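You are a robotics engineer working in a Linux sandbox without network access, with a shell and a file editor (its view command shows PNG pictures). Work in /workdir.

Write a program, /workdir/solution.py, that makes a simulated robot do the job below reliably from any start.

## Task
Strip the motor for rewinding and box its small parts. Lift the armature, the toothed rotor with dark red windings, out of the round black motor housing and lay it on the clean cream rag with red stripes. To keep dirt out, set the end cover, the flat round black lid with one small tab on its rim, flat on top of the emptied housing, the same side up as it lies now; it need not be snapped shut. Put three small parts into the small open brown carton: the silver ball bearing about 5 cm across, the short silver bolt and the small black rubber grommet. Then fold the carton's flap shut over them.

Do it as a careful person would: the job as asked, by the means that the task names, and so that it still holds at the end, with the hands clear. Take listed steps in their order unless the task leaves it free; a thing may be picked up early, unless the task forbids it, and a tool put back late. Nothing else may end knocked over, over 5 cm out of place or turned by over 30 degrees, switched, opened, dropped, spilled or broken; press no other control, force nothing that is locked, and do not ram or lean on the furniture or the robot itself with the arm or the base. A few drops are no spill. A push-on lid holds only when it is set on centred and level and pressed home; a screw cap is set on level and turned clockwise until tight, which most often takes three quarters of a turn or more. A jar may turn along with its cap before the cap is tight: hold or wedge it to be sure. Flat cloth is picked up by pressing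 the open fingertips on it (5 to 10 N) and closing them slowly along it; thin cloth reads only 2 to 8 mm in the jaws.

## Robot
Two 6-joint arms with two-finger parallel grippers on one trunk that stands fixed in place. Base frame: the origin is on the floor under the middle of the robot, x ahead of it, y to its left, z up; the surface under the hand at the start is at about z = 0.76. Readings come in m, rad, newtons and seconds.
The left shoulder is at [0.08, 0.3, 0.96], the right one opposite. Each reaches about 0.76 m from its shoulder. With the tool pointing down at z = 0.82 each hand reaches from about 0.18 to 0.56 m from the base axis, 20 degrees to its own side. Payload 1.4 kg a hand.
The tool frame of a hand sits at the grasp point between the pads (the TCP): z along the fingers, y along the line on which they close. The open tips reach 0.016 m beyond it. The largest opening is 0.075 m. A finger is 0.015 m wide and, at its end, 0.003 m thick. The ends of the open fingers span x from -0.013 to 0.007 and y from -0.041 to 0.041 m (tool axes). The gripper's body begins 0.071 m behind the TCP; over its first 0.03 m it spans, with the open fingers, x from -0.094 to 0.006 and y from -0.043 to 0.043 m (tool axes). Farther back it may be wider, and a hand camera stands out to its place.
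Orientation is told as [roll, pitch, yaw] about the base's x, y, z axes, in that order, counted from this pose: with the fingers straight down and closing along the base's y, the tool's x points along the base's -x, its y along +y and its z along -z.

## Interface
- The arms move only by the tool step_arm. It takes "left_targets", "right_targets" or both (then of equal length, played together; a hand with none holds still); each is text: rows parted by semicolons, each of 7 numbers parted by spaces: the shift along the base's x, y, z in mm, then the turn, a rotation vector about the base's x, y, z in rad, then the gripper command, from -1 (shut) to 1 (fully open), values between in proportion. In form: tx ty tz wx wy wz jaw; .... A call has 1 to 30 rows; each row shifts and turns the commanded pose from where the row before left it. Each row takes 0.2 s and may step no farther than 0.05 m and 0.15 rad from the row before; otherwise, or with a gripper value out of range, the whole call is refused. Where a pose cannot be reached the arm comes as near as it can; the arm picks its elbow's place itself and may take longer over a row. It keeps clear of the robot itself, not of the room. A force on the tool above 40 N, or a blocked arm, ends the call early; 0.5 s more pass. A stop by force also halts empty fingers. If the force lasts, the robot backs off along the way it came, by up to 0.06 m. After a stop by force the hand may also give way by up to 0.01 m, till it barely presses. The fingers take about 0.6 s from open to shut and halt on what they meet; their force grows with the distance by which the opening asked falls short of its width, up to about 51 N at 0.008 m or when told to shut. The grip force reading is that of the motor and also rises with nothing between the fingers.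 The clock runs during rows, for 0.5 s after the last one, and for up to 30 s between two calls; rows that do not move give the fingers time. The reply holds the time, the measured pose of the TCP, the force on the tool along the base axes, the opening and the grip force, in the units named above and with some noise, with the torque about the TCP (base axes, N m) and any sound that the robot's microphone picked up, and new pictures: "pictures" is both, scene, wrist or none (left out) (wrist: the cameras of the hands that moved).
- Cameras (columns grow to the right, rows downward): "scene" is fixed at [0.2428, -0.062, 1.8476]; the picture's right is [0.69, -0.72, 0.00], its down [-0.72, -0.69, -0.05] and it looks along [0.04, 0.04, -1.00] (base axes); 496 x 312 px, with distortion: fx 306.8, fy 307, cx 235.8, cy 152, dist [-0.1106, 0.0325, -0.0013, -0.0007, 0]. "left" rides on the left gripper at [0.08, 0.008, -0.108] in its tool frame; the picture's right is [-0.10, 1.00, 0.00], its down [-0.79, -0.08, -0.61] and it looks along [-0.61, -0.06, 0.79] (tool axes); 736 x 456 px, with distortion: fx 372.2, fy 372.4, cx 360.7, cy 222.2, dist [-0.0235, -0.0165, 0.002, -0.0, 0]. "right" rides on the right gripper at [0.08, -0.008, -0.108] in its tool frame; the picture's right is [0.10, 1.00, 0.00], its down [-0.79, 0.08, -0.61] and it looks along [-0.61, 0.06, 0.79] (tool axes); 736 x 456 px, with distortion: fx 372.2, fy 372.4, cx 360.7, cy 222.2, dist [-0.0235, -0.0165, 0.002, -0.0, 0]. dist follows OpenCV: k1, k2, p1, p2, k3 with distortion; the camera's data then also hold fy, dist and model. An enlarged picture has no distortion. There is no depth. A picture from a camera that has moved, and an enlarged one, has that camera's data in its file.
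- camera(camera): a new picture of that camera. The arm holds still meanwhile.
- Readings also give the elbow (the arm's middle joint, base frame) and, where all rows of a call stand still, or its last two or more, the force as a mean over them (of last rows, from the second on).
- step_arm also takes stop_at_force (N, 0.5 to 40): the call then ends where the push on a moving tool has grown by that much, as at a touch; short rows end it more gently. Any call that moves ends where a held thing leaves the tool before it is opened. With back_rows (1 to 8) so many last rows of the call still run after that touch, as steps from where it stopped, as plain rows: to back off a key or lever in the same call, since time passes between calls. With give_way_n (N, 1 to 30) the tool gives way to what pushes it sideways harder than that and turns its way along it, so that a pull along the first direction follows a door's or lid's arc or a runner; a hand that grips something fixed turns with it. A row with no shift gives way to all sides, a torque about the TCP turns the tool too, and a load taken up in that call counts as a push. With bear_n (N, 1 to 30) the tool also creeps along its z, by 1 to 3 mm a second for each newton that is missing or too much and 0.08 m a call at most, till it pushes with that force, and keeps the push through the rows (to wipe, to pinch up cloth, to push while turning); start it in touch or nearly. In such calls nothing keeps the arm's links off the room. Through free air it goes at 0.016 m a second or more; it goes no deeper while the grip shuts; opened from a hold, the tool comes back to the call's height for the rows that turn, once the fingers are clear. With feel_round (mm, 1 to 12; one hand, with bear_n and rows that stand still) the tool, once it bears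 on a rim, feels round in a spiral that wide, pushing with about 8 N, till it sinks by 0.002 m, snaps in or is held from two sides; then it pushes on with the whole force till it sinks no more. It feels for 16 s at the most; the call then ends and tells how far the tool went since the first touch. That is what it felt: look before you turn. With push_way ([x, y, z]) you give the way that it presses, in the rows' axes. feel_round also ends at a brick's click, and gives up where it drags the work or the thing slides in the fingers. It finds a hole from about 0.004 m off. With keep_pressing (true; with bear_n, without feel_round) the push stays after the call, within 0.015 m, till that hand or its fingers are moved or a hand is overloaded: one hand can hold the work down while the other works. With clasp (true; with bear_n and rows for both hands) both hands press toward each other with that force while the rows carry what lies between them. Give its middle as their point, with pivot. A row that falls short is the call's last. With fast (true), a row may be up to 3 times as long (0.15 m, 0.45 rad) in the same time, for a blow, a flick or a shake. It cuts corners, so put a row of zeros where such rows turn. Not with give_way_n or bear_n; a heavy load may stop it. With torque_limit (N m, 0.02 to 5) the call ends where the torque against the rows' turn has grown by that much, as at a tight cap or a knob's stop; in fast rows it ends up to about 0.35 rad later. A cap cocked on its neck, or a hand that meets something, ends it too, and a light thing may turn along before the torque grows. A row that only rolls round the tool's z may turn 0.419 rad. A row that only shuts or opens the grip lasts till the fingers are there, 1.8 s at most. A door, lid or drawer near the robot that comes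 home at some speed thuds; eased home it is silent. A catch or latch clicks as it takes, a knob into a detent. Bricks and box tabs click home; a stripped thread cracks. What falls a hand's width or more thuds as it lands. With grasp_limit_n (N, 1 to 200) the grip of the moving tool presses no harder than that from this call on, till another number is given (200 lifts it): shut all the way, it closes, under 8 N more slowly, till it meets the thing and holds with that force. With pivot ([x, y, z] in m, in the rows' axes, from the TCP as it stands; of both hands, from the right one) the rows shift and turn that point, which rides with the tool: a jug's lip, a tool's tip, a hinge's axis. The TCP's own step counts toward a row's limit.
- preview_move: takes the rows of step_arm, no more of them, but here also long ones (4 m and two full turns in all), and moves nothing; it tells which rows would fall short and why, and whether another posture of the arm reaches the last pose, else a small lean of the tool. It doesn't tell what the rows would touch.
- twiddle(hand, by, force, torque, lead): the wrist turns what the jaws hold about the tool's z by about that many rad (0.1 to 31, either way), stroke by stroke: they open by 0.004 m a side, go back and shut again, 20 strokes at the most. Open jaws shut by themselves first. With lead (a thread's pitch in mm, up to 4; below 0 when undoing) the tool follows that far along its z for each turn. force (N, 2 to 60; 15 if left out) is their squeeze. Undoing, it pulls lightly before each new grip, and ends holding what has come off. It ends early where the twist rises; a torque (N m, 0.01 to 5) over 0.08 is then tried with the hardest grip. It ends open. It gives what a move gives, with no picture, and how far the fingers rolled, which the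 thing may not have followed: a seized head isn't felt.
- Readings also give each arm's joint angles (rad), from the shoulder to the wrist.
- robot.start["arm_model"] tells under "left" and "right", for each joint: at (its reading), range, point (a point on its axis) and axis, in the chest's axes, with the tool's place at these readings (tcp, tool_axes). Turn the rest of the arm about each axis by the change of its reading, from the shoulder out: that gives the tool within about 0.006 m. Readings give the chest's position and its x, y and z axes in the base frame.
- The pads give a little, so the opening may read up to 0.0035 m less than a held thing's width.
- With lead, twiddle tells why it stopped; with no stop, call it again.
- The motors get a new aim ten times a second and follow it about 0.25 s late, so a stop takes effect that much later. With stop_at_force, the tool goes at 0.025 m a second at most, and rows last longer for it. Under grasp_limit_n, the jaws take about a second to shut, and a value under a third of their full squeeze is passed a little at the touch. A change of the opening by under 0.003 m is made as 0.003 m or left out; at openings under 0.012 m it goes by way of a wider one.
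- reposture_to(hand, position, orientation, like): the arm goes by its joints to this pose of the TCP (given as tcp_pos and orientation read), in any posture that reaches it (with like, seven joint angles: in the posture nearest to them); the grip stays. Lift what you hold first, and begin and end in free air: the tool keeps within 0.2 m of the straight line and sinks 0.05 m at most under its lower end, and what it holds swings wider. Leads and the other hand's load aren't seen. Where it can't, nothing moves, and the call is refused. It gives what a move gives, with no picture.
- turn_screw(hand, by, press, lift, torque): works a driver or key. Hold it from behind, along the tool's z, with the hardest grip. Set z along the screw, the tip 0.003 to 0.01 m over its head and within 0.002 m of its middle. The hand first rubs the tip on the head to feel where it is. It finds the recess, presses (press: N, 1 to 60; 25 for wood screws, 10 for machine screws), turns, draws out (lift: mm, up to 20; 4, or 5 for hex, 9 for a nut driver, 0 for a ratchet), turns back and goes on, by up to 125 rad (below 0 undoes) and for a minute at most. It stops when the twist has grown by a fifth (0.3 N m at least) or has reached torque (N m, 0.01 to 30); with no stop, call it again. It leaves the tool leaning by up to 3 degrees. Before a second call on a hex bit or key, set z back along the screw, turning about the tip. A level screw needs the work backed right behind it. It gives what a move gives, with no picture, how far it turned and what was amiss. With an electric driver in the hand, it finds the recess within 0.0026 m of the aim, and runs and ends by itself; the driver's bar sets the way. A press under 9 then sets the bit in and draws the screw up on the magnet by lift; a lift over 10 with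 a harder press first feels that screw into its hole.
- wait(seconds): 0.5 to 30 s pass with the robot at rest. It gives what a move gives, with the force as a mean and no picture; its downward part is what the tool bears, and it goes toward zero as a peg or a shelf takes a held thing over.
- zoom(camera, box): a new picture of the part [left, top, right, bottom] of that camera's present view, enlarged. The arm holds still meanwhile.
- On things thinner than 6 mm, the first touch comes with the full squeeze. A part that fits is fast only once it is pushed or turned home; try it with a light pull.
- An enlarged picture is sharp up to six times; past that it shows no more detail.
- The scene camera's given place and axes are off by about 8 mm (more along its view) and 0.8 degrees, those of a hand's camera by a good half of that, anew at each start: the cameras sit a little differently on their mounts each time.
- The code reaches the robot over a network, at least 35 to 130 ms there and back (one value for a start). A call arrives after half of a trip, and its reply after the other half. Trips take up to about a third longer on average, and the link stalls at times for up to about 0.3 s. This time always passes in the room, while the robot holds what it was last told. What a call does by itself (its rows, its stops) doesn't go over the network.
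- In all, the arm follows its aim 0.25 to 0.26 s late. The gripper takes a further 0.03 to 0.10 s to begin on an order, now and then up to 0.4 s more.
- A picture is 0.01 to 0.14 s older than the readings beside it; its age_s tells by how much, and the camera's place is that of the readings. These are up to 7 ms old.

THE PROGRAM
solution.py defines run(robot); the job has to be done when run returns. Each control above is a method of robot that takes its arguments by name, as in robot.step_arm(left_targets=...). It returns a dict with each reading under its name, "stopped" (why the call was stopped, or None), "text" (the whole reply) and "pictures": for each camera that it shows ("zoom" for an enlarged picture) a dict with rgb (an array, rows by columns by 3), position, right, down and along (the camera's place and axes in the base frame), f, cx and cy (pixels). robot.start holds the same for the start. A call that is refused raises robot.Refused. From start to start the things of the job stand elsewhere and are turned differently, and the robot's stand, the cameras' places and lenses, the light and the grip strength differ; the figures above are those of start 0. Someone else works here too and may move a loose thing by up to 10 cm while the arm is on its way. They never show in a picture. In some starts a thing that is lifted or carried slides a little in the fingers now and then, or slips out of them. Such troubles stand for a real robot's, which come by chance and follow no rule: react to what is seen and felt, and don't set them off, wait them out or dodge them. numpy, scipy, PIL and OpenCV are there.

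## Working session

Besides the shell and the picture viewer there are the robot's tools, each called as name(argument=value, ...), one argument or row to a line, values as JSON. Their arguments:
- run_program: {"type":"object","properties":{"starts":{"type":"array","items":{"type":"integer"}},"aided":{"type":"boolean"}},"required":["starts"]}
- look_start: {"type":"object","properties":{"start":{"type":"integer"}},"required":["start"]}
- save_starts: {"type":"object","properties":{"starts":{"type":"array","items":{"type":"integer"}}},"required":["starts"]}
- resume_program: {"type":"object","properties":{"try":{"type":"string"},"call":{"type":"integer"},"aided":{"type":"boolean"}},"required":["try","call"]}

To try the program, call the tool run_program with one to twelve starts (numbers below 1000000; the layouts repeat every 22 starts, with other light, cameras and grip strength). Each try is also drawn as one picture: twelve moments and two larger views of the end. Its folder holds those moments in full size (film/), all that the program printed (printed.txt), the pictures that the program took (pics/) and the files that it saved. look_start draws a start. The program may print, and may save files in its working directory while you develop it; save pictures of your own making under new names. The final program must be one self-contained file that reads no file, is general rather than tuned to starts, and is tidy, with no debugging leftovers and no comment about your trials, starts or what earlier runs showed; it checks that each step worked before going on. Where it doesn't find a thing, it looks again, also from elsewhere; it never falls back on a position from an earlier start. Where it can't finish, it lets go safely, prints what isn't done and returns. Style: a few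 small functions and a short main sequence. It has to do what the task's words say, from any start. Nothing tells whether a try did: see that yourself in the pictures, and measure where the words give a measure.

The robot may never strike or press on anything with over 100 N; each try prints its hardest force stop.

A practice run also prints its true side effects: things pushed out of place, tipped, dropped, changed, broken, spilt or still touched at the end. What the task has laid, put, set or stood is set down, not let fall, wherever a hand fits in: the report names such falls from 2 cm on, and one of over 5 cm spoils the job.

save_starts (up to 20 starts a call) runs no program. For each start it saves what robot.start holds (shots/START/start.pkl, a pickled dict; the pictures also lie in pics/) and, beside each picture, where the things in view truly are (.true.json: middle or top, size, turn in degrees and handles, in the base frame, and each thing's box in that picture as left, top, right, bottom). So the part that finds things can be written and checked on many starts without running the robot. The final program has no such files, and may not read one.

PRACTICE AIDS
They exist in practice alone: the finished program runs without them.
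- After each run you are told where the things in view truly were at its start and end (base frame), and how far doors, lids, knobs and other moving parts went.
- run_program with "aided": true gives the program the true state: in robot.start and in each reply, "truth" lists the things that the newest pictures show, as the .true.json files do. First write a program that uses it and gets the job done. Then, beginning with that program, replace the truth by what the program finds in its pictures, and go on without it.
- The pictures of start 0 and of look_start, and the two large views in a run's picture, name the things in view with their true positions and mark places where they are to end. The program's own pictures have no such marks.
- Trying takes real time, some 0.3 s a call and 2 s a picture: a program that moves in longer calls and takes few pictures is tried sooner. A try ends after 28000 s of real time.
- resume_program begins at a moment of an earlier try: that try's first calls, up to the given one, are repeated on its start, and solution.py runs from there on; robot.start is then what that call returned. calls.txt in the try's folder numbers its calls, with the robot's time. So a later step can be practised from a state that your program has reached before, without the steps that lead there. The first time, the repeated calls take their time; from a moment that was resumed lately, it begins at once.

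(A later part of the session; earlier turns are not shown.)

```bash
cd /workdir && wc -l src/*.py dev/* && cat dev/mk.sh && cat src/a_geometry.py src/b_calibration.py
```

```text
   236 src/a_geometry.py
   135 src/b_calibration.py
   243 src/c_arms.py
   292 src/d_finding.py
   156 src/e_planning.py
   423 src/f_job.py
    34 dev/ba.py
    50 dev/ba2.py
    34 dev/calchk.py
    48 dev/dbg.py
    30 dev/e1.py
    21 dev/e10.py
    17 dev/e11.py
     6 dev/e12.py
    38 dev/e2.py
    43 dev/e3.py
    14 dev/e4.py
    29 dev/e5.py
    27 dev/e6.py
    13 dev/e7.py
     0 dev/e7b.py
    40 dev/e8.py
    16 dev/e9.py
    31 dev/fit.py
    22 dev/fr.py
    60 dev/harness.py
    31 dev/kin.py
    46 dev/late.py
    33 dev/lib0.py
   106 dev/log.py
     6 dev/mk.sh
    12 dev/mont.py
    41 dev/off.py
    53 dev/plan.py
    13 dev/plot.py
    26 dev/rec.py
     5 dev/sub.py
    40 dev/tc.py
    15 dev/tf.py
    24 dev/tips.py
     8 dev/truth.py
  2517 total
#!/bin/bash
# mk.sh [resume checkpoint]   (CLEAN=1: no logging)
cd /workdir
if [ -n "$CLEAN" ]; then cat src/[a-z]_*.py > solution.py; else cat src/[a-z]_*.py dev/log.py > solution.py; fi
[ -n "$1" ] && echo "RESUME = '$1'" >> solution.py
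python3 -c "import ast;ast.parse(open('solution.py').read())"
"""Strip the motor and box its small parts."""
import heapq
from collections import namedtuple
from contextlib import suppress
from itertools import product

import cv2
import numpy as np
from scipy.optimize import least_squares
from scipy.spatial import cKDTree
from scipy.spatial.transform import Rotation

TABLE = 0.76
UP = np.array([0.0, 0.0, 1.0])
SIDES = {"left": 1, "right": -1}


class Trouble(Exception):
    """A step did not work out."""


# ---------------------------------------------------------------- geometry

def turn(vector):
    return cv2.Rodrigues(np.asarray(vector, float))[0]


def turn_between(a, b):
    return Rotation.from_matrix(b[:3, :3] @ a[:3, :3].T).as_rotvec()


def frame(rotation=np.eye(3), position=(0, 0, 0)):
    pose = np.eye(4)
    pose[:3, :3], pose[:3, 3] = rotation, position
    return pose


def apply(pose, points):
    return np.asarray(points) @ pose[:3, :3].T + pose[:3, 3]


def shifted(pose, shift):
    return frame(pose[:3, :3], pose[:3, 3] + shift)


def at_height(pose, z):
    return shifted(pose, UP * (z - pose[2, 3]))


def back(pose, distance):
    return shifted(pose, -distance * pose[:3, 2])


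def between(a, b, share):
    return frame(turn(share * turn_between(a, b)) @ a[:3, :3], a[:3, 3] + share * (b[:3, 3] - a[:3, 3]))


def apart(a, b):
    """Distance between two poses; a turn counts as the arc of a finger's length."""
    return max(np.linalg.norm(a[:3, 3] - b[:3, 3]), np.linalg.norm(turn_between(a, b)) / 12)


def gap(a, b):
    """Level distance between two points."""
    return np.hypot(*(a - b)[:2])


def heading(angle):
    return np.array([np.cos(angle), np.sin(angle), 0.0])


def turns(step, span=360, about=0.0):
    return about + np.radians(np.arange(-span / 2, span / 2, step))


def attitude(yaw, tilt=0.0, bank=0.0):
    """Fingers down, camera opposite to yaw; tilt swings the tips toward yaw, bank to its left."""
    return turn([0, 0, yaw]) @ turn([0, -tilt, 0]) @ turn([bank, 0, 0]) @ np.diag([-1.0, 1, -1])


# Joints: swivel, shoulder, elbow, wrist pitch, wrist yaw, roll.
UPPER, FORE, FORE_BEND, WRIST, OUTSET = 0.264, 0.2522, 0.2396, 0.074, 0.02
WRIST_TO_TCP = np.array([0.044, 0.0, 0.1665])
JOINT_LOW = np.array([-2.4, -1.3, 0.55, -1.4, -1.4, -1.98])
JOINT_HIGH = np.array([2.4, 1.95, 2.85, 1.43, 1.4, 1.98])


def arm_base(side):
    return np.array([0.06, 0.3 * SIDES[side], 0.96])


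def tool_pose(side, joints):
    swivel, shoulder, elbow, pitch, yaw, roll = joints
    angles = np.array([shoulder, shoulder + elbow - FORE_BEND, shoulder + elbow + pitch])
    links = np.array([UPPER, FORE, WRIST])
    plane = turn([0, 0, swivel])
    wrist = arm_base(side) + plane @ [OUTSET + links @ np.sin(angles), 0, links @ np.cos(angles)]
    rotation = plane @ turn([0, angles[2], 0]) @ turn([-yaw, 0, 0]) @ turn([0, 0, roll])
    return frame(rotation, wrist + rotation @ WRIST_TO_TCP)


def joints_for(side, pose, margin=-np.inf):
    """Joint angles for a tool pose, or for a pose near it that keeps this margin to the joints' limits."""
    low, high = JOINT_LOW + margin, JOINT_HIGH - margin
    wrist = pose[:3, 3] - pose[:3, :3] @ WRIST_TO_TCP - arm_base(side)
    swivel = np.arctan2(wrist[1], wrist[0])
    local = turn([0, 0, -swivel]) @ pose[:3, :3]
    total = np.arctan2(local[0, 2], local[2, 2]) % (2 * np.pi)
    out = np.hypot(*wrist[:2]) - OUTSET - WRIST * np.sin(total)
    rise = wrist[2] - WRIST * np.cos(total)
    bend = np.arccos(np.clip((out ** 2 + rise ** 2 - UPPER ** 2 - FORE ** 2) / (2 * UPPER * FORE), -1, 1))
    bend = np.clip(bend + FORE_BEND, low[2], high[2]) - FORE_BEND
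    shoulder = np.arctan2(out, rise) - np.arctan2(FORE * np.sin(bend), UPPER + FORE * np.cos(bend))
    elbow = bend + FORE_BEND
    across = np.array([np.cos(total), 0, -np.sin(total)]) @ local
    return np.clip([swivel, shoulder, elbow, total - shoulder - elbow,
                    np.arcsin(np.clip(local[1, 2], -1, 1)), np.arctan2(-across[1], across[0])], low, high)


def in_reach(side, pose, margin=0.05):
    return tool_pose(side, joints_for(side, pose, margin))


def lattice(*spans, step=4):
    """Points that fill a box; spans and step are in millimetres."""
    axes = [np.linspace(low, high, round((high - low) / step) + 1) for low, high in spans]
    return np.stack(np.meshgrid(*axes), -1).reshape(-1, 3) / 1000


def column(radius, low, high, x=0, step=4):
    points = lattice((-radius, radius), (-radius, radius), (low, high), step=step)
    return points[np.hypot(*points[:, :2].T) < (radius + step / 4) / 1000] + [x / 1000, 0, 0]


def finger_points(opening, side):
    """A finger is a fin that grows broader and thicker from its tip to the hand's body."""
    points = []
    for depth in np.arange(0, 75, 5):
        breadth, thickness = np.interp(depth, [0, 49, 58, 67], [11, 59, 72, 101]), np.interp(depth, [0, 30, 74], [3, 7, 25])
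        y = side * (500 * opening + thickness)
        points.append(lattice((7 - breadth, 7), (y, y), (16 - depth, 16 - depth), step=6))
        points.append(lattice((7, 7), (side * 500 * opening,) * 2, (16 - depth, 16 - depth)))
    return np.concatenate(points)


def hand_points(opening):
    """Points of the fingers, body, wrist and camera, in the tool frame."""
    camera = apply(frame(turn([0, -0.66, 0]), [0.08, 0, -0.108]), lattice((-24, 24), (-32, 32), (-26, 0), step=13))
    return np.concatenate([finger_points(opening, -1), finger_points(opening, 1), camera,
                           lattice((-94, 6), (-43, 43), (-101, -71), step=15), column(35, -200, -110, -44, 18)])


def gravity_levers(joints):
    """Rough share of its greatest gravity load that each joint bears."""
    _, shoulder, elbow, pitch, yaw, _ = joints
    total = shoulder + elbow + pitch
    hand = np.sin(total) * np.cos(yaw)
    fore = 0.75 * np.sin(shoulder + elbow - FORE_BEND) + 0.25 * hand
    return np.array([0, 0.6 * np.sin(shoulder) + 0.5 * fore, fore, hand, np.sin(yaw), 0])


# ---------------------------------------------------------------- pictures

class View:
    """A picture with the pose of its camera."""

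    def __init__(self, picture):
        self.rgb = picture["rgb"]
        axes = np.column_stack([picture["right"], picture["down"], picture["along"]])
        self.given = frame(Rotation.from_matrix(axes).as_matrix(), picture["position"])
        self.pose = self.given
        self.lens = np.array([[picture["f"], 0, picture["cx"]],
                              [0, picture.get("fy", picture["f"]), picture["cy"]], [0, 0, 1]])
        self.dist = np.array(picture.get("dist", np.zeros(5)), float)
        self.free = np.ones(self.rgb.shape[:2], np.uint8)

    def project(self, points):
        local = (np.asarray(points) - self.pose[:3, 3]) @ self.pose[:3, :3]
        depth = np.maximum(local[..., 2], 1e-4)
        x, y = local[..., 0] / depth, local[..., 1] / depth
        k1, k2, p1, p2, _ = self.dist
        r2 = np.minimum(x * x + y * y, 2.0)
        scale = 1 + k1 * r2 + k2 * r2 * r2
        u = x * scale + 2 * p1 * x * y * (r2 < 2) + p2 * (r2 + 2 * x * x) * (r2 < 2)
        v = y * scale + 2 * p2 * x * y * (r2 < 2) + p1 * (r2 + 2 * y * y) * (r2 < 2)
        return np.stack([u, v], -1) * np.diag(self.lens)[:2] + self.lens[:2, 2]

    def rays(self, pixels):
        """Unit rays in the camera's own axes."""
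        flat = cv2.undistortPoints(np.asarray(pixels, float).reshape(-1, 1, 2), self.lens, self.dist)[:, 0]
        rays = np.column_stack([flat, np.ones(len(flat))])
        return rays / np.linalg.norm(rays, axis=1, keepdims=True)

    def sample(self, points):
        """Colours at a 2-D array of points, and each one's weight (0 where it is not in sight)."""
        u, v = np.moveaxis(self.project(points).clip(-9, 9999).astype(np.float32), -1, 0)
        rows, columns = self.free.shape
        inset = np.minimum(np.minimum(u, columns - 1 - u), np.minimum(v, rows - 1 - v)).clip(0)
        colours = cv2.remap(self.rgb.astype(np.float32), u, v, cv2.INTER_LINEAR)
        return colours, inset * cv2.remap(self.free, u, v, cv2.INTER_NEAREST)


class Mosaic:
    """Enlarged parts of the scene camera's view, read like one picture."""

    def __init__(self, views, wood):
        self.views, self.pose, self.wood = views, views[0].pose, wood

    def sample(self, points):
        colours, weights = np.zeros(points.shape, np.float32), np.zeros(points.shape[:2], np.float32)
        for view in self.views:
            colour, weight = view.sample(points)
            colours += colour * weight[..., None]
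            weights += weight
        return colours / np.maximum(weights, 1e-6)[..., None], weights


def grid(centre, half, z, step):
    """Level lattice of points; rows run along x and columns along y."""
    half = np.broadcast_to(half, 2)
    x, y = (centre[i] + step * np.arange(-round(half[i] / step), round(half[i] / step) + 1) for i in (0, 1))
    return np.stack(np.broadcast_arrays(x[:, None], y[None], z), -1)


def blur(image, sigma):
    return cv2.GaussianBlur(image.astype(np.float32), (0, 0), sigma)


def peak(scores):
    """Best score and its place, to a fraction of a cell (None at the border)."""
    i, j = np.unravel_index(scores.argmax(), scores.shape)
    if not (0 < i < scores.shape[0] - 1 and 0 < j < scores.shape[1] - 1):
        return scores[i, j], None
    lines = scores[i - 1:i + 2, j], scores[i, j - 1:j + 2]
    return scores[i, j], np.array([i, j]) + [0.5 * (a - c) / min(a - 2 * b + c, -1e-9) for a, b, c in lines]


# ---------------------------------------------------------------- calibration

BENCH_MIDDLE, BENCH_HALF = np.array([0.5, 0.05, TABLE]), np.array([0.34, 0.62])
FINGERTIPS = np.array([[0.006, -0.039, 0.015], [0.006, 0.039, 0.015]])


class Calibration:
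    """What is truly off in the scene camera's pose and in each arm's joints and camera mount."""

    SPREAD = np.concatenate([[0.01] * 3, [0.008] * 3] + 2 * [
        [0.008, 0.012, 0.012, 0.05, 0.03, 0.04], [0.015] * 6, [0.005] * 3, [0.004] * 3])

    def __init__(self, picture):
        self.values = np.zeros(len(self.SPREAD))
        self.whole, self.wood = View(picture), None

    def part(self, side):
        return self.values[6:24] if side == "left" else self.values[24:]

    def scene(self, given):
        return frame(turn(self.values[:3]) @ given[:3, :3], given[:3, 3] + self.values[3:6])

    def joint_error(self, side, joints):
        return self.part(side)[:6] + self.part(side)[6:12] * gravity_levers(joints)

    def tool(self, side, read):
        joints = joints_for(side, read)
        return tool_pose(side, joints + self.joint_error(side, joints))

    def mount(self, side, read, given):
        """The hand camera's pose in the tool frame."""
        nominal, error = np.linalg.inv(read) @ given, self.part(side)[12:]
        return frame(turn(error[:3]) @ nominal[:3, :3], nominal[:3, 3] + error[3:])

    def place(self, view):
        view.pose = self.tool(view.side, view.read) @ self.mount(view.side, view.read, view.given)
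        return view

    def misfit(self, scene, views):
        """Millimetres by which the hand cameras' sight lines miss the matched spots of the table."""
        eye, parts = self.scene(scene), []
        for view in views:
            rays = view.scene_rays @ eye[:3, :3].T
            spots = eye[:3, 3] + rays * (TABLE - eye[2, 3]) / rays[:, 2:]
            parts.append(sight_gap(apply(np.linalg.inv(self.place(view).pose), spots), view.own_rays))
        return np.concatenate(parts)

    def fit(self, scene, views, tips):
        def residuals(scaled):
            self.values = scaled * self.SPREAD
            misfit = self.misfit(scene, views)
            parts = [scaled, np.sign(misfit) * np.sqrt(np.sqrt(1 + (misfit / 0.8) ** 2) - 1)]
            for side, (view, rays) in tips.items():
                mount = self.mount(side, view.read, view.given)
                parts.append(sight_gap(apply(np.linalg.inv(mount), FINGERTIPS), rays) / 0.2)
            return np.concatenate(parts)
        self.values = least_squares(residuals, self.values / self.SPREAD, max_nfev=40, ftol=1e-4).x * self.SPREAD
        return np.median(np.abs(self.misfit(scene, views)))


def sight_gap(points, rays):
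    return 1000 * (points - rays * points[:, 2:] / rays[:, 2:])[:, :2].ravel()


def grain(colours, weights):
    """Fine texture, freed of shading and contrast."""
    gray = np.log(colours.mean(2) + 8)
    band = blur(gray, 1) - blur(gray, 4)
    return band / (np.sqrt(blur(band ** 2, 5)) + 0.008) * cv2.erode((weights > 0).astype(np.uint8), np.ones((7, 7)))


def match_table(view, mosaic, chart, reach):
    """Pair a few spots of a hand picture with the same spots on the scene camera's chart of the table."""
    points, bare, chart_grain = chart
    step = points[1, 0, 0] - points[0, 0, 0]
    half, search = 16, int(reach / step)
    colours, weights = view.sample(points)
    weights = weights * (np.linalg.norm(points - view.pose[:3, 3], axis=2) < 0.48)
    texture, edge = grain(colours, weights), half + search
    seen = cv2.blur(((weights > 0) & (colours.mean(2) > 40)).astype(np.float32), (2 * half + 7,) * 2) > 0.93
    padded, own, found = np.pad(chart_grain, edge), [], []
    for i, j in np.argwhere((seen & bare)[half:-half:12, half:-half:12]) * 12 + half:
        scores = cv2.matchTemplate(padded[i:i + 2 * edge + 1, j:j + 2 * edge + 1],
                                   texture[i - half:i + half + 1, j - half:j + half + 1], cv2.TM_CCOEFF_NORMED)
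        score, place = peak(scores)
        if place is not None and score > 0.3:
            own.append(points[i, j, :2] / step)
            found.append(own[-1] + place - search)
    if len(own) < 20:
        return False
    warp, agree = cv2.findHomography(np.array(own), np.array(found), cv2.RANSAC, 1.2)
    if warp is None or agree.sum() < max(20, 0.25 * len(own)):
        return False
    own = np.array(own, np.float32)[agree.ravel() > 0]
    own = cv2.kmeans(own, 8, None, (cv2.TERM_CRITERIA_MAX_ITER, 10, 0), 1, cv2.KMEANS_PP_CENTERS)[2]
    found = cv2.perspectiveTransform(own[None], warp)[0]
    view.own_rays, view.scene_rays = (apply(np.linalg.inv(pose), np.column_stack([spots * step, [TABLE] * 8]))
                                      for pose, spots in ((view.pose, own), (mosaic.pose, found)))
    return True


def table_chart(mosaic, step, bare_only):
    """Points of the table, which of them to match, and their texture."""
    points = grid(BENCH_MIDDLE, BENCH_HALF, TABLE, step)
    colours, weights = mosaic.sample(points)
    tint = blur(colours, 0.002 / step) / mosaic.wood + 1e-3
    bare = (tint.min(2) > 0.4) & (tint[..., 0] / tint[..., 2] < 1.17)
    return points, (blur(bare, 0.008 / step) > 0.97) | (not bare_only), grain(colours, weights)


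def wood_colour(source):
    colours, weights = source.sample(grid(BENCH_MIDDLE, BENCH_HALF, TABLE, 0.004))
    seen = colours[weights > 0] if weights.any() else np.full((1, 3), 200.0)
    low, high = np.percentile(seen.sum(1), [60, 90])
    return np.median(seen[(seen.sum(1) >= low) & (seen.sum(1) <= high)], 0)


def hand_outline(views):
    """The hand is what stays dark in all its camera's pictures."""
    bright = np.percentile([view.rgb.mean(2) for view in views], 85, axis=0)
    return bright, bright < 0.5 * np.median(bright[:bright.shape[0] // 3])


def fingertip_rays(view, bright):
    pixels = []
    for u, v in view.project(apply(view.read, FINGERTIPS)):
        left, top = int(u) - 40, int(v) - 40
        window = cv2.resize(bright[top:top + 80, left:left + 80].astype(np.float32), None, fx=4, fy=4)
        dark = (window < np.percentile(window, [2, 60]).mean()).astype(np.uint8)
        _, labels, stats, _ = cv2.connectedComponentsWithStats(dark)
        rows, columns = np.nonzero(labels == 1 + stats[1:, cv2.CC_STAT_AREA].argmax())
        pixels.append((np.array([columns[rows < rows.min() + 12].mean() + 0.5, rows.min()]) / 4 - 0.5) + [left, top])
    return view.rays(pixels)
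```

```bash
cd /workdir && cat src/d_finding.py
```

```text
# ---------------------------------------------------------------- finding things

Found = namedtuple("Found", "score place yaw on_edge", defaults=[False])  # place: the middle of the thing's foot
NOTHING = Found(0.0, np.zeros(3), 0.0)
WORK_MIDDLE, WORK_HALF = np.array([0.44, 0.04, TABLE]), np.array([0.25, 0.59])
HOUSING_HEIGHT, CARTON_HEIGHT = 0.046, 0.115
OPEN_FOLD = 0.2  # the open flap's angle over the level
NEAR = 0.05  # a search narrower than this follows a thing that is known to be there


def within(distance, limit):
    """Soft-edged mask, in millimetres."""
    return np.clip(0.5 + (limit - distance) / 1.5, 0, 1)


def box(u, v, length, width):
    """Distance from a rectangle's outline, below zero inside."""
    return np.maximum(abs(u) - length / 2, abs(v) - width / 2)


def only(where, template):
    return np.where(where, template, np.nan)


def darkness(tint):
    light = tint.mean(2)
    return np.clip((0.62 - light / np.clip(np.percentile(light, 80), 0.55, 1.1)) / 0.3, 0, 1)


def redness(tint):
    return np.clip((tint[..., 0] - tint[..., 1]) / (tint.mean(2) + 0.1), 0, 0.4) / 0.4


def greyness(tint):
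    return blur(np.clip(tint[..., 1:].mean(2) / 0.4, 0, 1) * (1 - redness(tint)), 1.5)


def specks(tint):
    light = np.log(tint.mean(2) + 0.1)
    return np.clip(light - blur(light, 4), -0.1, 0.5) / 0.3


def sparks(tint):
    """Small bright spots on a dark ground."""
    light = np.log(tint.mean(2) + 0.1).astype(np.float32)
    ground = cv2.morphologyEx(light, cv2.MORPH_OPEN, np.ones((9, 9)))
    return np.clip(blur(np.minimum(light - ground, 0.5) * (ground < -0.43), 1) / 0.25, 0, 1)


def grooves(tint):
    """Narrow strips that are darker than what lies on both sides."""
    light = np.log(tint.mean(2) + 0.05).astype(np.float32)
    ground = cv2.morphologyEx(light, cv2.MORPH_CLOSE, cv2.getStructuringElement(cv2.MORPH_ELLIPSE, (11, 11)))
    return np.clip((ground - light) / 0.6, 0, 1)


def warmth(tint):
    return blur((tint[..., 0] - tint[..., 2]) / (tint.mean(2) + 0.1), 1)


def brownness(tint):
    return np.clip(warmth(tint) / 0.2, 0, 1)


def edges(tint):
    slopes = np.gradient(blur(np.log(tint.mean(2) + 0.1), 0.8))
    return np.clip(np.hypot(*slopes) / 0.06, 0, 1)


def glints(tint):
    return blur(edges(tint), 1) * (1 - blur(darkness(tint), 2))


def steel(tint):
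    """Colder in colour than what lies around, and not black."""
    shade = np.clip(128 + 400 * warmth(tint), 0, 255).astype(np.uint8)
    return np.clip((cv2.medianBlur(shade, 35).astype(np.float32) - shade - 6) / 26, 0, 1) * within(15, 100 * tint.mean(2))


def silhouette(u, v, sight, sections):
    """Distance from the outline of a solid; its level sections are given as rise: distance(u, v)."""
    shares = {rise: rise / (sight[2] - rise) for rise in sections}
    return np.min([sections[rise]((u + share * sight[0]) / (1 + share), (v + share * sight[1]) / (1 + share))
                   for rise, share in shares.items()], 0)


def correlate(image, seen, template):
    """Normalised correlation that leaves out what is not in sight, and is low on faint things."""
    def total(values, kernel):
        return cv2.filter2D(values.astype(np.float32), -1, kernel.astype(np.float32), borderType=cv2.BORDER_CONSTANT)
    mask, template, image = np.isfinite(template), np.nan_to_num(template), image * seen
    count = np.maximum(total(seen, mask), 1)
    a, b = total(image, mask) / count, total(seen, template) / count
    own, other = total(image ** 2, mask) / count - a * a, total(seen, template ** 2) / count - b * b
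    spread = template[mask].var()
    scores = (total(image, template) / count - a * b) / np.sqrt((own.clip(0) + 0.1 * spread) * other.clip(spread))
    return scores * np.clip(count / mask.sum() / 0.65, 0, 1)


def match(source, middle, half, height, step, size, paint, yaws=(0.0,), count=1):
    """Best places and turns at which a painted pattern fits what the source sees at this height over the middle."""
    points = grid(middle, np.add(half, size), middle[2], step)
    colours, weights = source.sample(points + UP * height)
    tint, seen = colours / source.wood, weights > 0
    sight = source.pose[:3, 3] - middle - UP * height
    offsets, images, layers = grid((0, 0), size, 0, step) * 1000, {}, []
    for yaw in yaws:
        u, v, _ = np.moveaxis(offsets @ turn(UP * yaw), -1, 0)
        parts = []
        for feature, template in paint(u, v, 1000 * sight @ turn(UP * yaw)):
            if feature not in images:
                images[feature] = feature(tint)
            parts.append(correlate(images[feature], seen, template))
        layers.append(np.mean(parts, 0))
    edge, found = round(size / step), []
    scores, which = (f(layers, 0)[edge:-edge, edge:-edge] for f in (np.max, np.argmax))
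    for _ in range(count):
        score, cell = peak(scores)
        i, j = np.unravel_index(scores.argmax(), scores.shape)
        if cell is not None:
            found.append(Found(float(score), points[edge, edge] + step * np.append(cell, 0), yaws[which[i, j]]))
        scores[max(i - edge, 0):i + edge + 1, max(j - edge, 0):j + edge + 1] = -1
    return found


def best(candidates):
    return max(candidates, key=lambda found: found.score, default=NOTHING)


def dark_cylinders(source, middle, half, radius, height, count):
    def disc(u, v, _):
        return [(darkness, only(np.hypot(u, v) < radius + 11, within(np.hypot(u, v), radius + 2)))]

    def outline(u, v, sight):
        rises = np.linspace(-height / 2, height / 2, 9)
        distance = silhouette(u, v, sight, dict.fromkeys(rises, lambda u, v: np.hypot(u, v) - radius))
        return [(darkness, only((distance < 5) & (distance > -10), within(distance, 0)))]
    waist = height / 2000
    discs = match(source, middle, np.add(half, 0.006), waist, 0.002, radius / 1000 + 0.012, disc, count=count)
    return [fine for rough in discs
            for fine in match(source, rough.place, 0.014, waist, 0.001, radius / 1000 + waist + 0.008, outline)]


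def alone(source, found, radius):
    """Mark a small thing down by how much is going on, or is out of sight, right around it."""
    points = grid(found.place, radius + 0.01, TABLE + 0.005, 0.001)
    colours, weights = source.sample(points)
    ring, tint = abs(np.linalg.norm((points - found.place)[..., :2], axis=2) - radius) < 0.005, colours / source.wood
    unrest = np.where(weights > 0, edges(tint) + brownness(tint) + darkness(tint), 1.5)[ring].mean()
    return found._replace(score=found.score - 0.4 * max(unrest - 0.2, 0))


def find_armature(source, middle, half):
    """It may lean, so the place is taken under the commutator, between the windings and the shaft's top."""
    def windings(u, v, _):
        r = np.hypot(u, v)
        return [(redness, only((r > 20) & (r < 40), within(r, 31)))]

    def shaft(u, v, _):
        return [(greyness, only(np.hypot(u, v) < 16, within(np.hypot(u, v), 10.5)))]

    def upright(body):
        top = best(match(source, body.place, 0.02, 0.0615, 0.001, 0.017, shaft))
        return body._replace(place=0.25 * body.place + 0.75 * top.place) if top.score > 0.35 else body
    return [upright(body) for body in match(source, middle, half, 0.037, 0.001, 0.04, windings, count=2)]


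def find_housing(source, middle, half):
    return dark_cylinders(source, middle, half, 48, 46, 3)


def find_grommet(source, middle, half):
    if np.max(half) < NEAR:
        return dark_cylinders(source, middle, half, 12, 22, 1)
    return [alone(source, found, 0.026) for found in dark_cylinders(source, middle, half, 12, 22, 8)]


def find_bearing(source, middle, half):
    def seal(u, v, _):
        r = np.hypot(u, v)
        return [(grooves, only((r > 11) & (r < 26), within(abs(r - 18.2), 3)))]
    return match(source, middle, half, 0.015, 0.001, 0.027, seal, count=3)


def find_bearing_on_edge(source, middle, half):
    """A bearing that has fallen may stand on its rim; the yaw is the way it would roll."""
    def blob(u, v, _):
        r = np.hypot(u, v)
        return [(steel, only((r < 14) | (abs(r - 36) < 5), within(r, 20)))]

    def section(rise):
        return lambda u, v: box(u, v, 2 * np.sqrt(26.1 ** 2 - rise ** 2), 15)

    def wheel(u, v, sight):
        outline = silhouette(u, v, sight, {rise: section(rise) for rise in range(-26, 27, 4)})
        share = (np.sign(sight[1]) * 7.5 - v) / (sight[1] - v + 1e-6)
        seal = within(abs(np.hypot(u + share * (sight[0] - u), share * sight[2]) - 18.2), 3)
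        return [(steel, only(outline < 7, within(outline, 0) * (1 - seal)))]
    if np.max(half) < NEAR:
        return [found._replace(on_edge=True) for found in match(source, middle, half, 0.026, 0.001, 0.048, wheel, turns(7.5, 180))]
    return [fine for rough in match(source, middle, half, 0.026, 0.001, 0.042, blob, count=8)
            for fine in find_bearing_on_edge(source, rough.place, 0.02)]


def cover_tops(source, middle, half, yaws, radius=35.7):
    def screws(u, v, _):
        off = np.hypot(np.maximum(abs(u), abs(v)) - radius, np.minimum(abs(u), abs(v)))
        return [(sparks, only(off < 7, within(off, 2)))]
    return match(source, middle, half, 0.0285, 0.0007, 0.044, screws, yaws)


def find_cover(source, middle, half):
    """The cover's axis by its four screws, with the yaw toward its tab."""
    def tab(u, v, _):
        outline, eyelet = box(u - 60, v, 24, 21), np.hypot(u - 60, v)
        return [(darkness, only((np.hypot(u, v) > 58) & (outline < 8), within(outline, 0))),
                (sparks, only(eyelet < 8, within(abs(eyelet - 4.2), 1)))]
    return [Found(min(disc.score + 0.1, top.score, side.score + 0.2), top.place, side.yaw)
            for disc in dark_cylinders(source, middle, half, 47, 29, 4)
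            for top in cover_tops(source, disc.place, 0.012, turns(1.5, 90))
            for side in match(source, top.place, 0.007, 0.016, 0.001, 0.082, tab, turns(90, about=top.yaw))]


def find_bolt(source, middle, half):
    """The yaw runs from the head to the tip."""
    def blob(u, v, _):
        r = np.hypot(u, v)
        return [(feature, only((r < 6) | (abs(r - 15) < 4), within(r, 8))) for feature in (steel, glints)]

    def section(head, shank):
        return lambda u, v: np.minimum(box(u + 6.8, v, 4.4, head), box(u - 2, v, 14, shank))

    def shape(u, v, sight):
        outline = silhouette(u, v, sight, {-3: section(6, 2), -2: section(9, 6), 0: section(11, 6),
                                           2: section(9, 2), 4: section(5, -9)})
        return [(steel, only(outline < 6, within(outline, 0)))]
    if np.max(half) < NEAR:
        return match(source, middle, half, 0.005, 0.0006, 0.021, shape, turns(7.5))
    return [alone(source, fine._replace(score=min(fine.score, rough.score + 0.1)), 0.024)
            for rough in match(source, middle, half, 0.005, 0.001, 0.02, blob, count=10)
            for fine in find_bolt(source, rough.place, 0.01)]


def find_rag(source, middle, half):
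    def stripes(u, v, _):
        return [(redness, only((abs(abs(v) - 70) < 22) & (abs(u) < 115), within(box(u, abs(v) - 70, 187, 12), 0)))]
    return match(source, middle, half, 0.002, 0.003, 0.15, stripes, turns(5, 180))


def carton_fits(source, middle, half, yaws, fold):
    """The carton near a place, with its flap to the left of the yaw and folded up by this angle."""
    def shape(u, v, sight):
        slant, length = np.sin(fold) * sight[0] / sight[2], np.cos(fold) - np.sin(fold) * sight[1] / sight[2] + 1e-6
        rim = box(u, v, 107, 82)
        flap = box(u + slant * np.clip((v - 42) / length, 0, 49), v - 42 - 24.5 * length, 101, 49 * abs(length))
        return [(specks, only((rim > -8) & (rim < 1.5), within(abs(rim), 1.7))),
                (brownness, only((rim < 0) | (flap < 0), within(rim, 0) * within(-flap, 0))),
                (edges, only((flap < 5) & (flap > -14) & (abs(v - 42) > 6 * abs(length)), within(abs(flap), 2)))]
    return [best([rough, *match(source, rough.place, 0.006, CARTON_HEIGHT, 0.001, 0.11, shape, turns(0.5, 7, rough.yaw))])
            for rough in match(source, middle, half, CARTON_HEIGHT, 0.002, 0.11, shape, yaws)]


def find_carton(source, middle, half):
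    def blob(u, v, _):
        return [(brownness, only(np.hypot(u, v) < 100, within(np.hypot(u, v), 55)))]
    if np.max(half) < NEAR:
        return carton_fits(source, middle, half, turns(5), OPEN_FOLD)
    return [found for spot in match(source, middle, half, CARTON_HEIGHT, 0.005, 0.1, blob, count=3)
            for found in carton_fits(source, spot.place, 0.045, turns(5), OPEN_FOLD)]


def find_clutter(mosaic, views):
    """Points of the dark things that stand on the table: what nearly every picture shows as dark."""
    level = grid(BENCH_MIDDLE, BENCH_HALF, TABLE, 0.005)
    heights, rises = np.zeros(level.shape[:2], np.float32), np.arange(0.01, 0.16, 0.01)
    for rise in rises:
        seen, bright = 0, 0
        for source in [mosaic, *views]:
            colours, weights = source.sample(level + UP * rise)
            seen, bright = seen + (weights > 0), bright + (weights > 0) * ((colours / source.wood).mean(2) > 0.52)
        heights[(seen >= 3) & (bright <= 0.2 * seen) & (heights > rise - 0.025)] = rise
    heights = cv2.medianBlur(heights, 3)
    return np.concatenate([level[heights > rise - 0.001] + UP * (rise - lower) for rise in rises for lower in (0, 0.005)])


def front_edge(mosaic):
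    """How far ahead the table begins."""
    points = grid([0.28, 0.1], [0.12, 0.35], TABLE, 0.003)
    colours, weights = mosaic.sample(points)
    bright = ((colours / mosaic.wood).mean(2) > 0.75).sum(1) > 0.3 * (weights > 0).sum(1)
    return points[~bright, 0, 0].max(initial=0.16)
```

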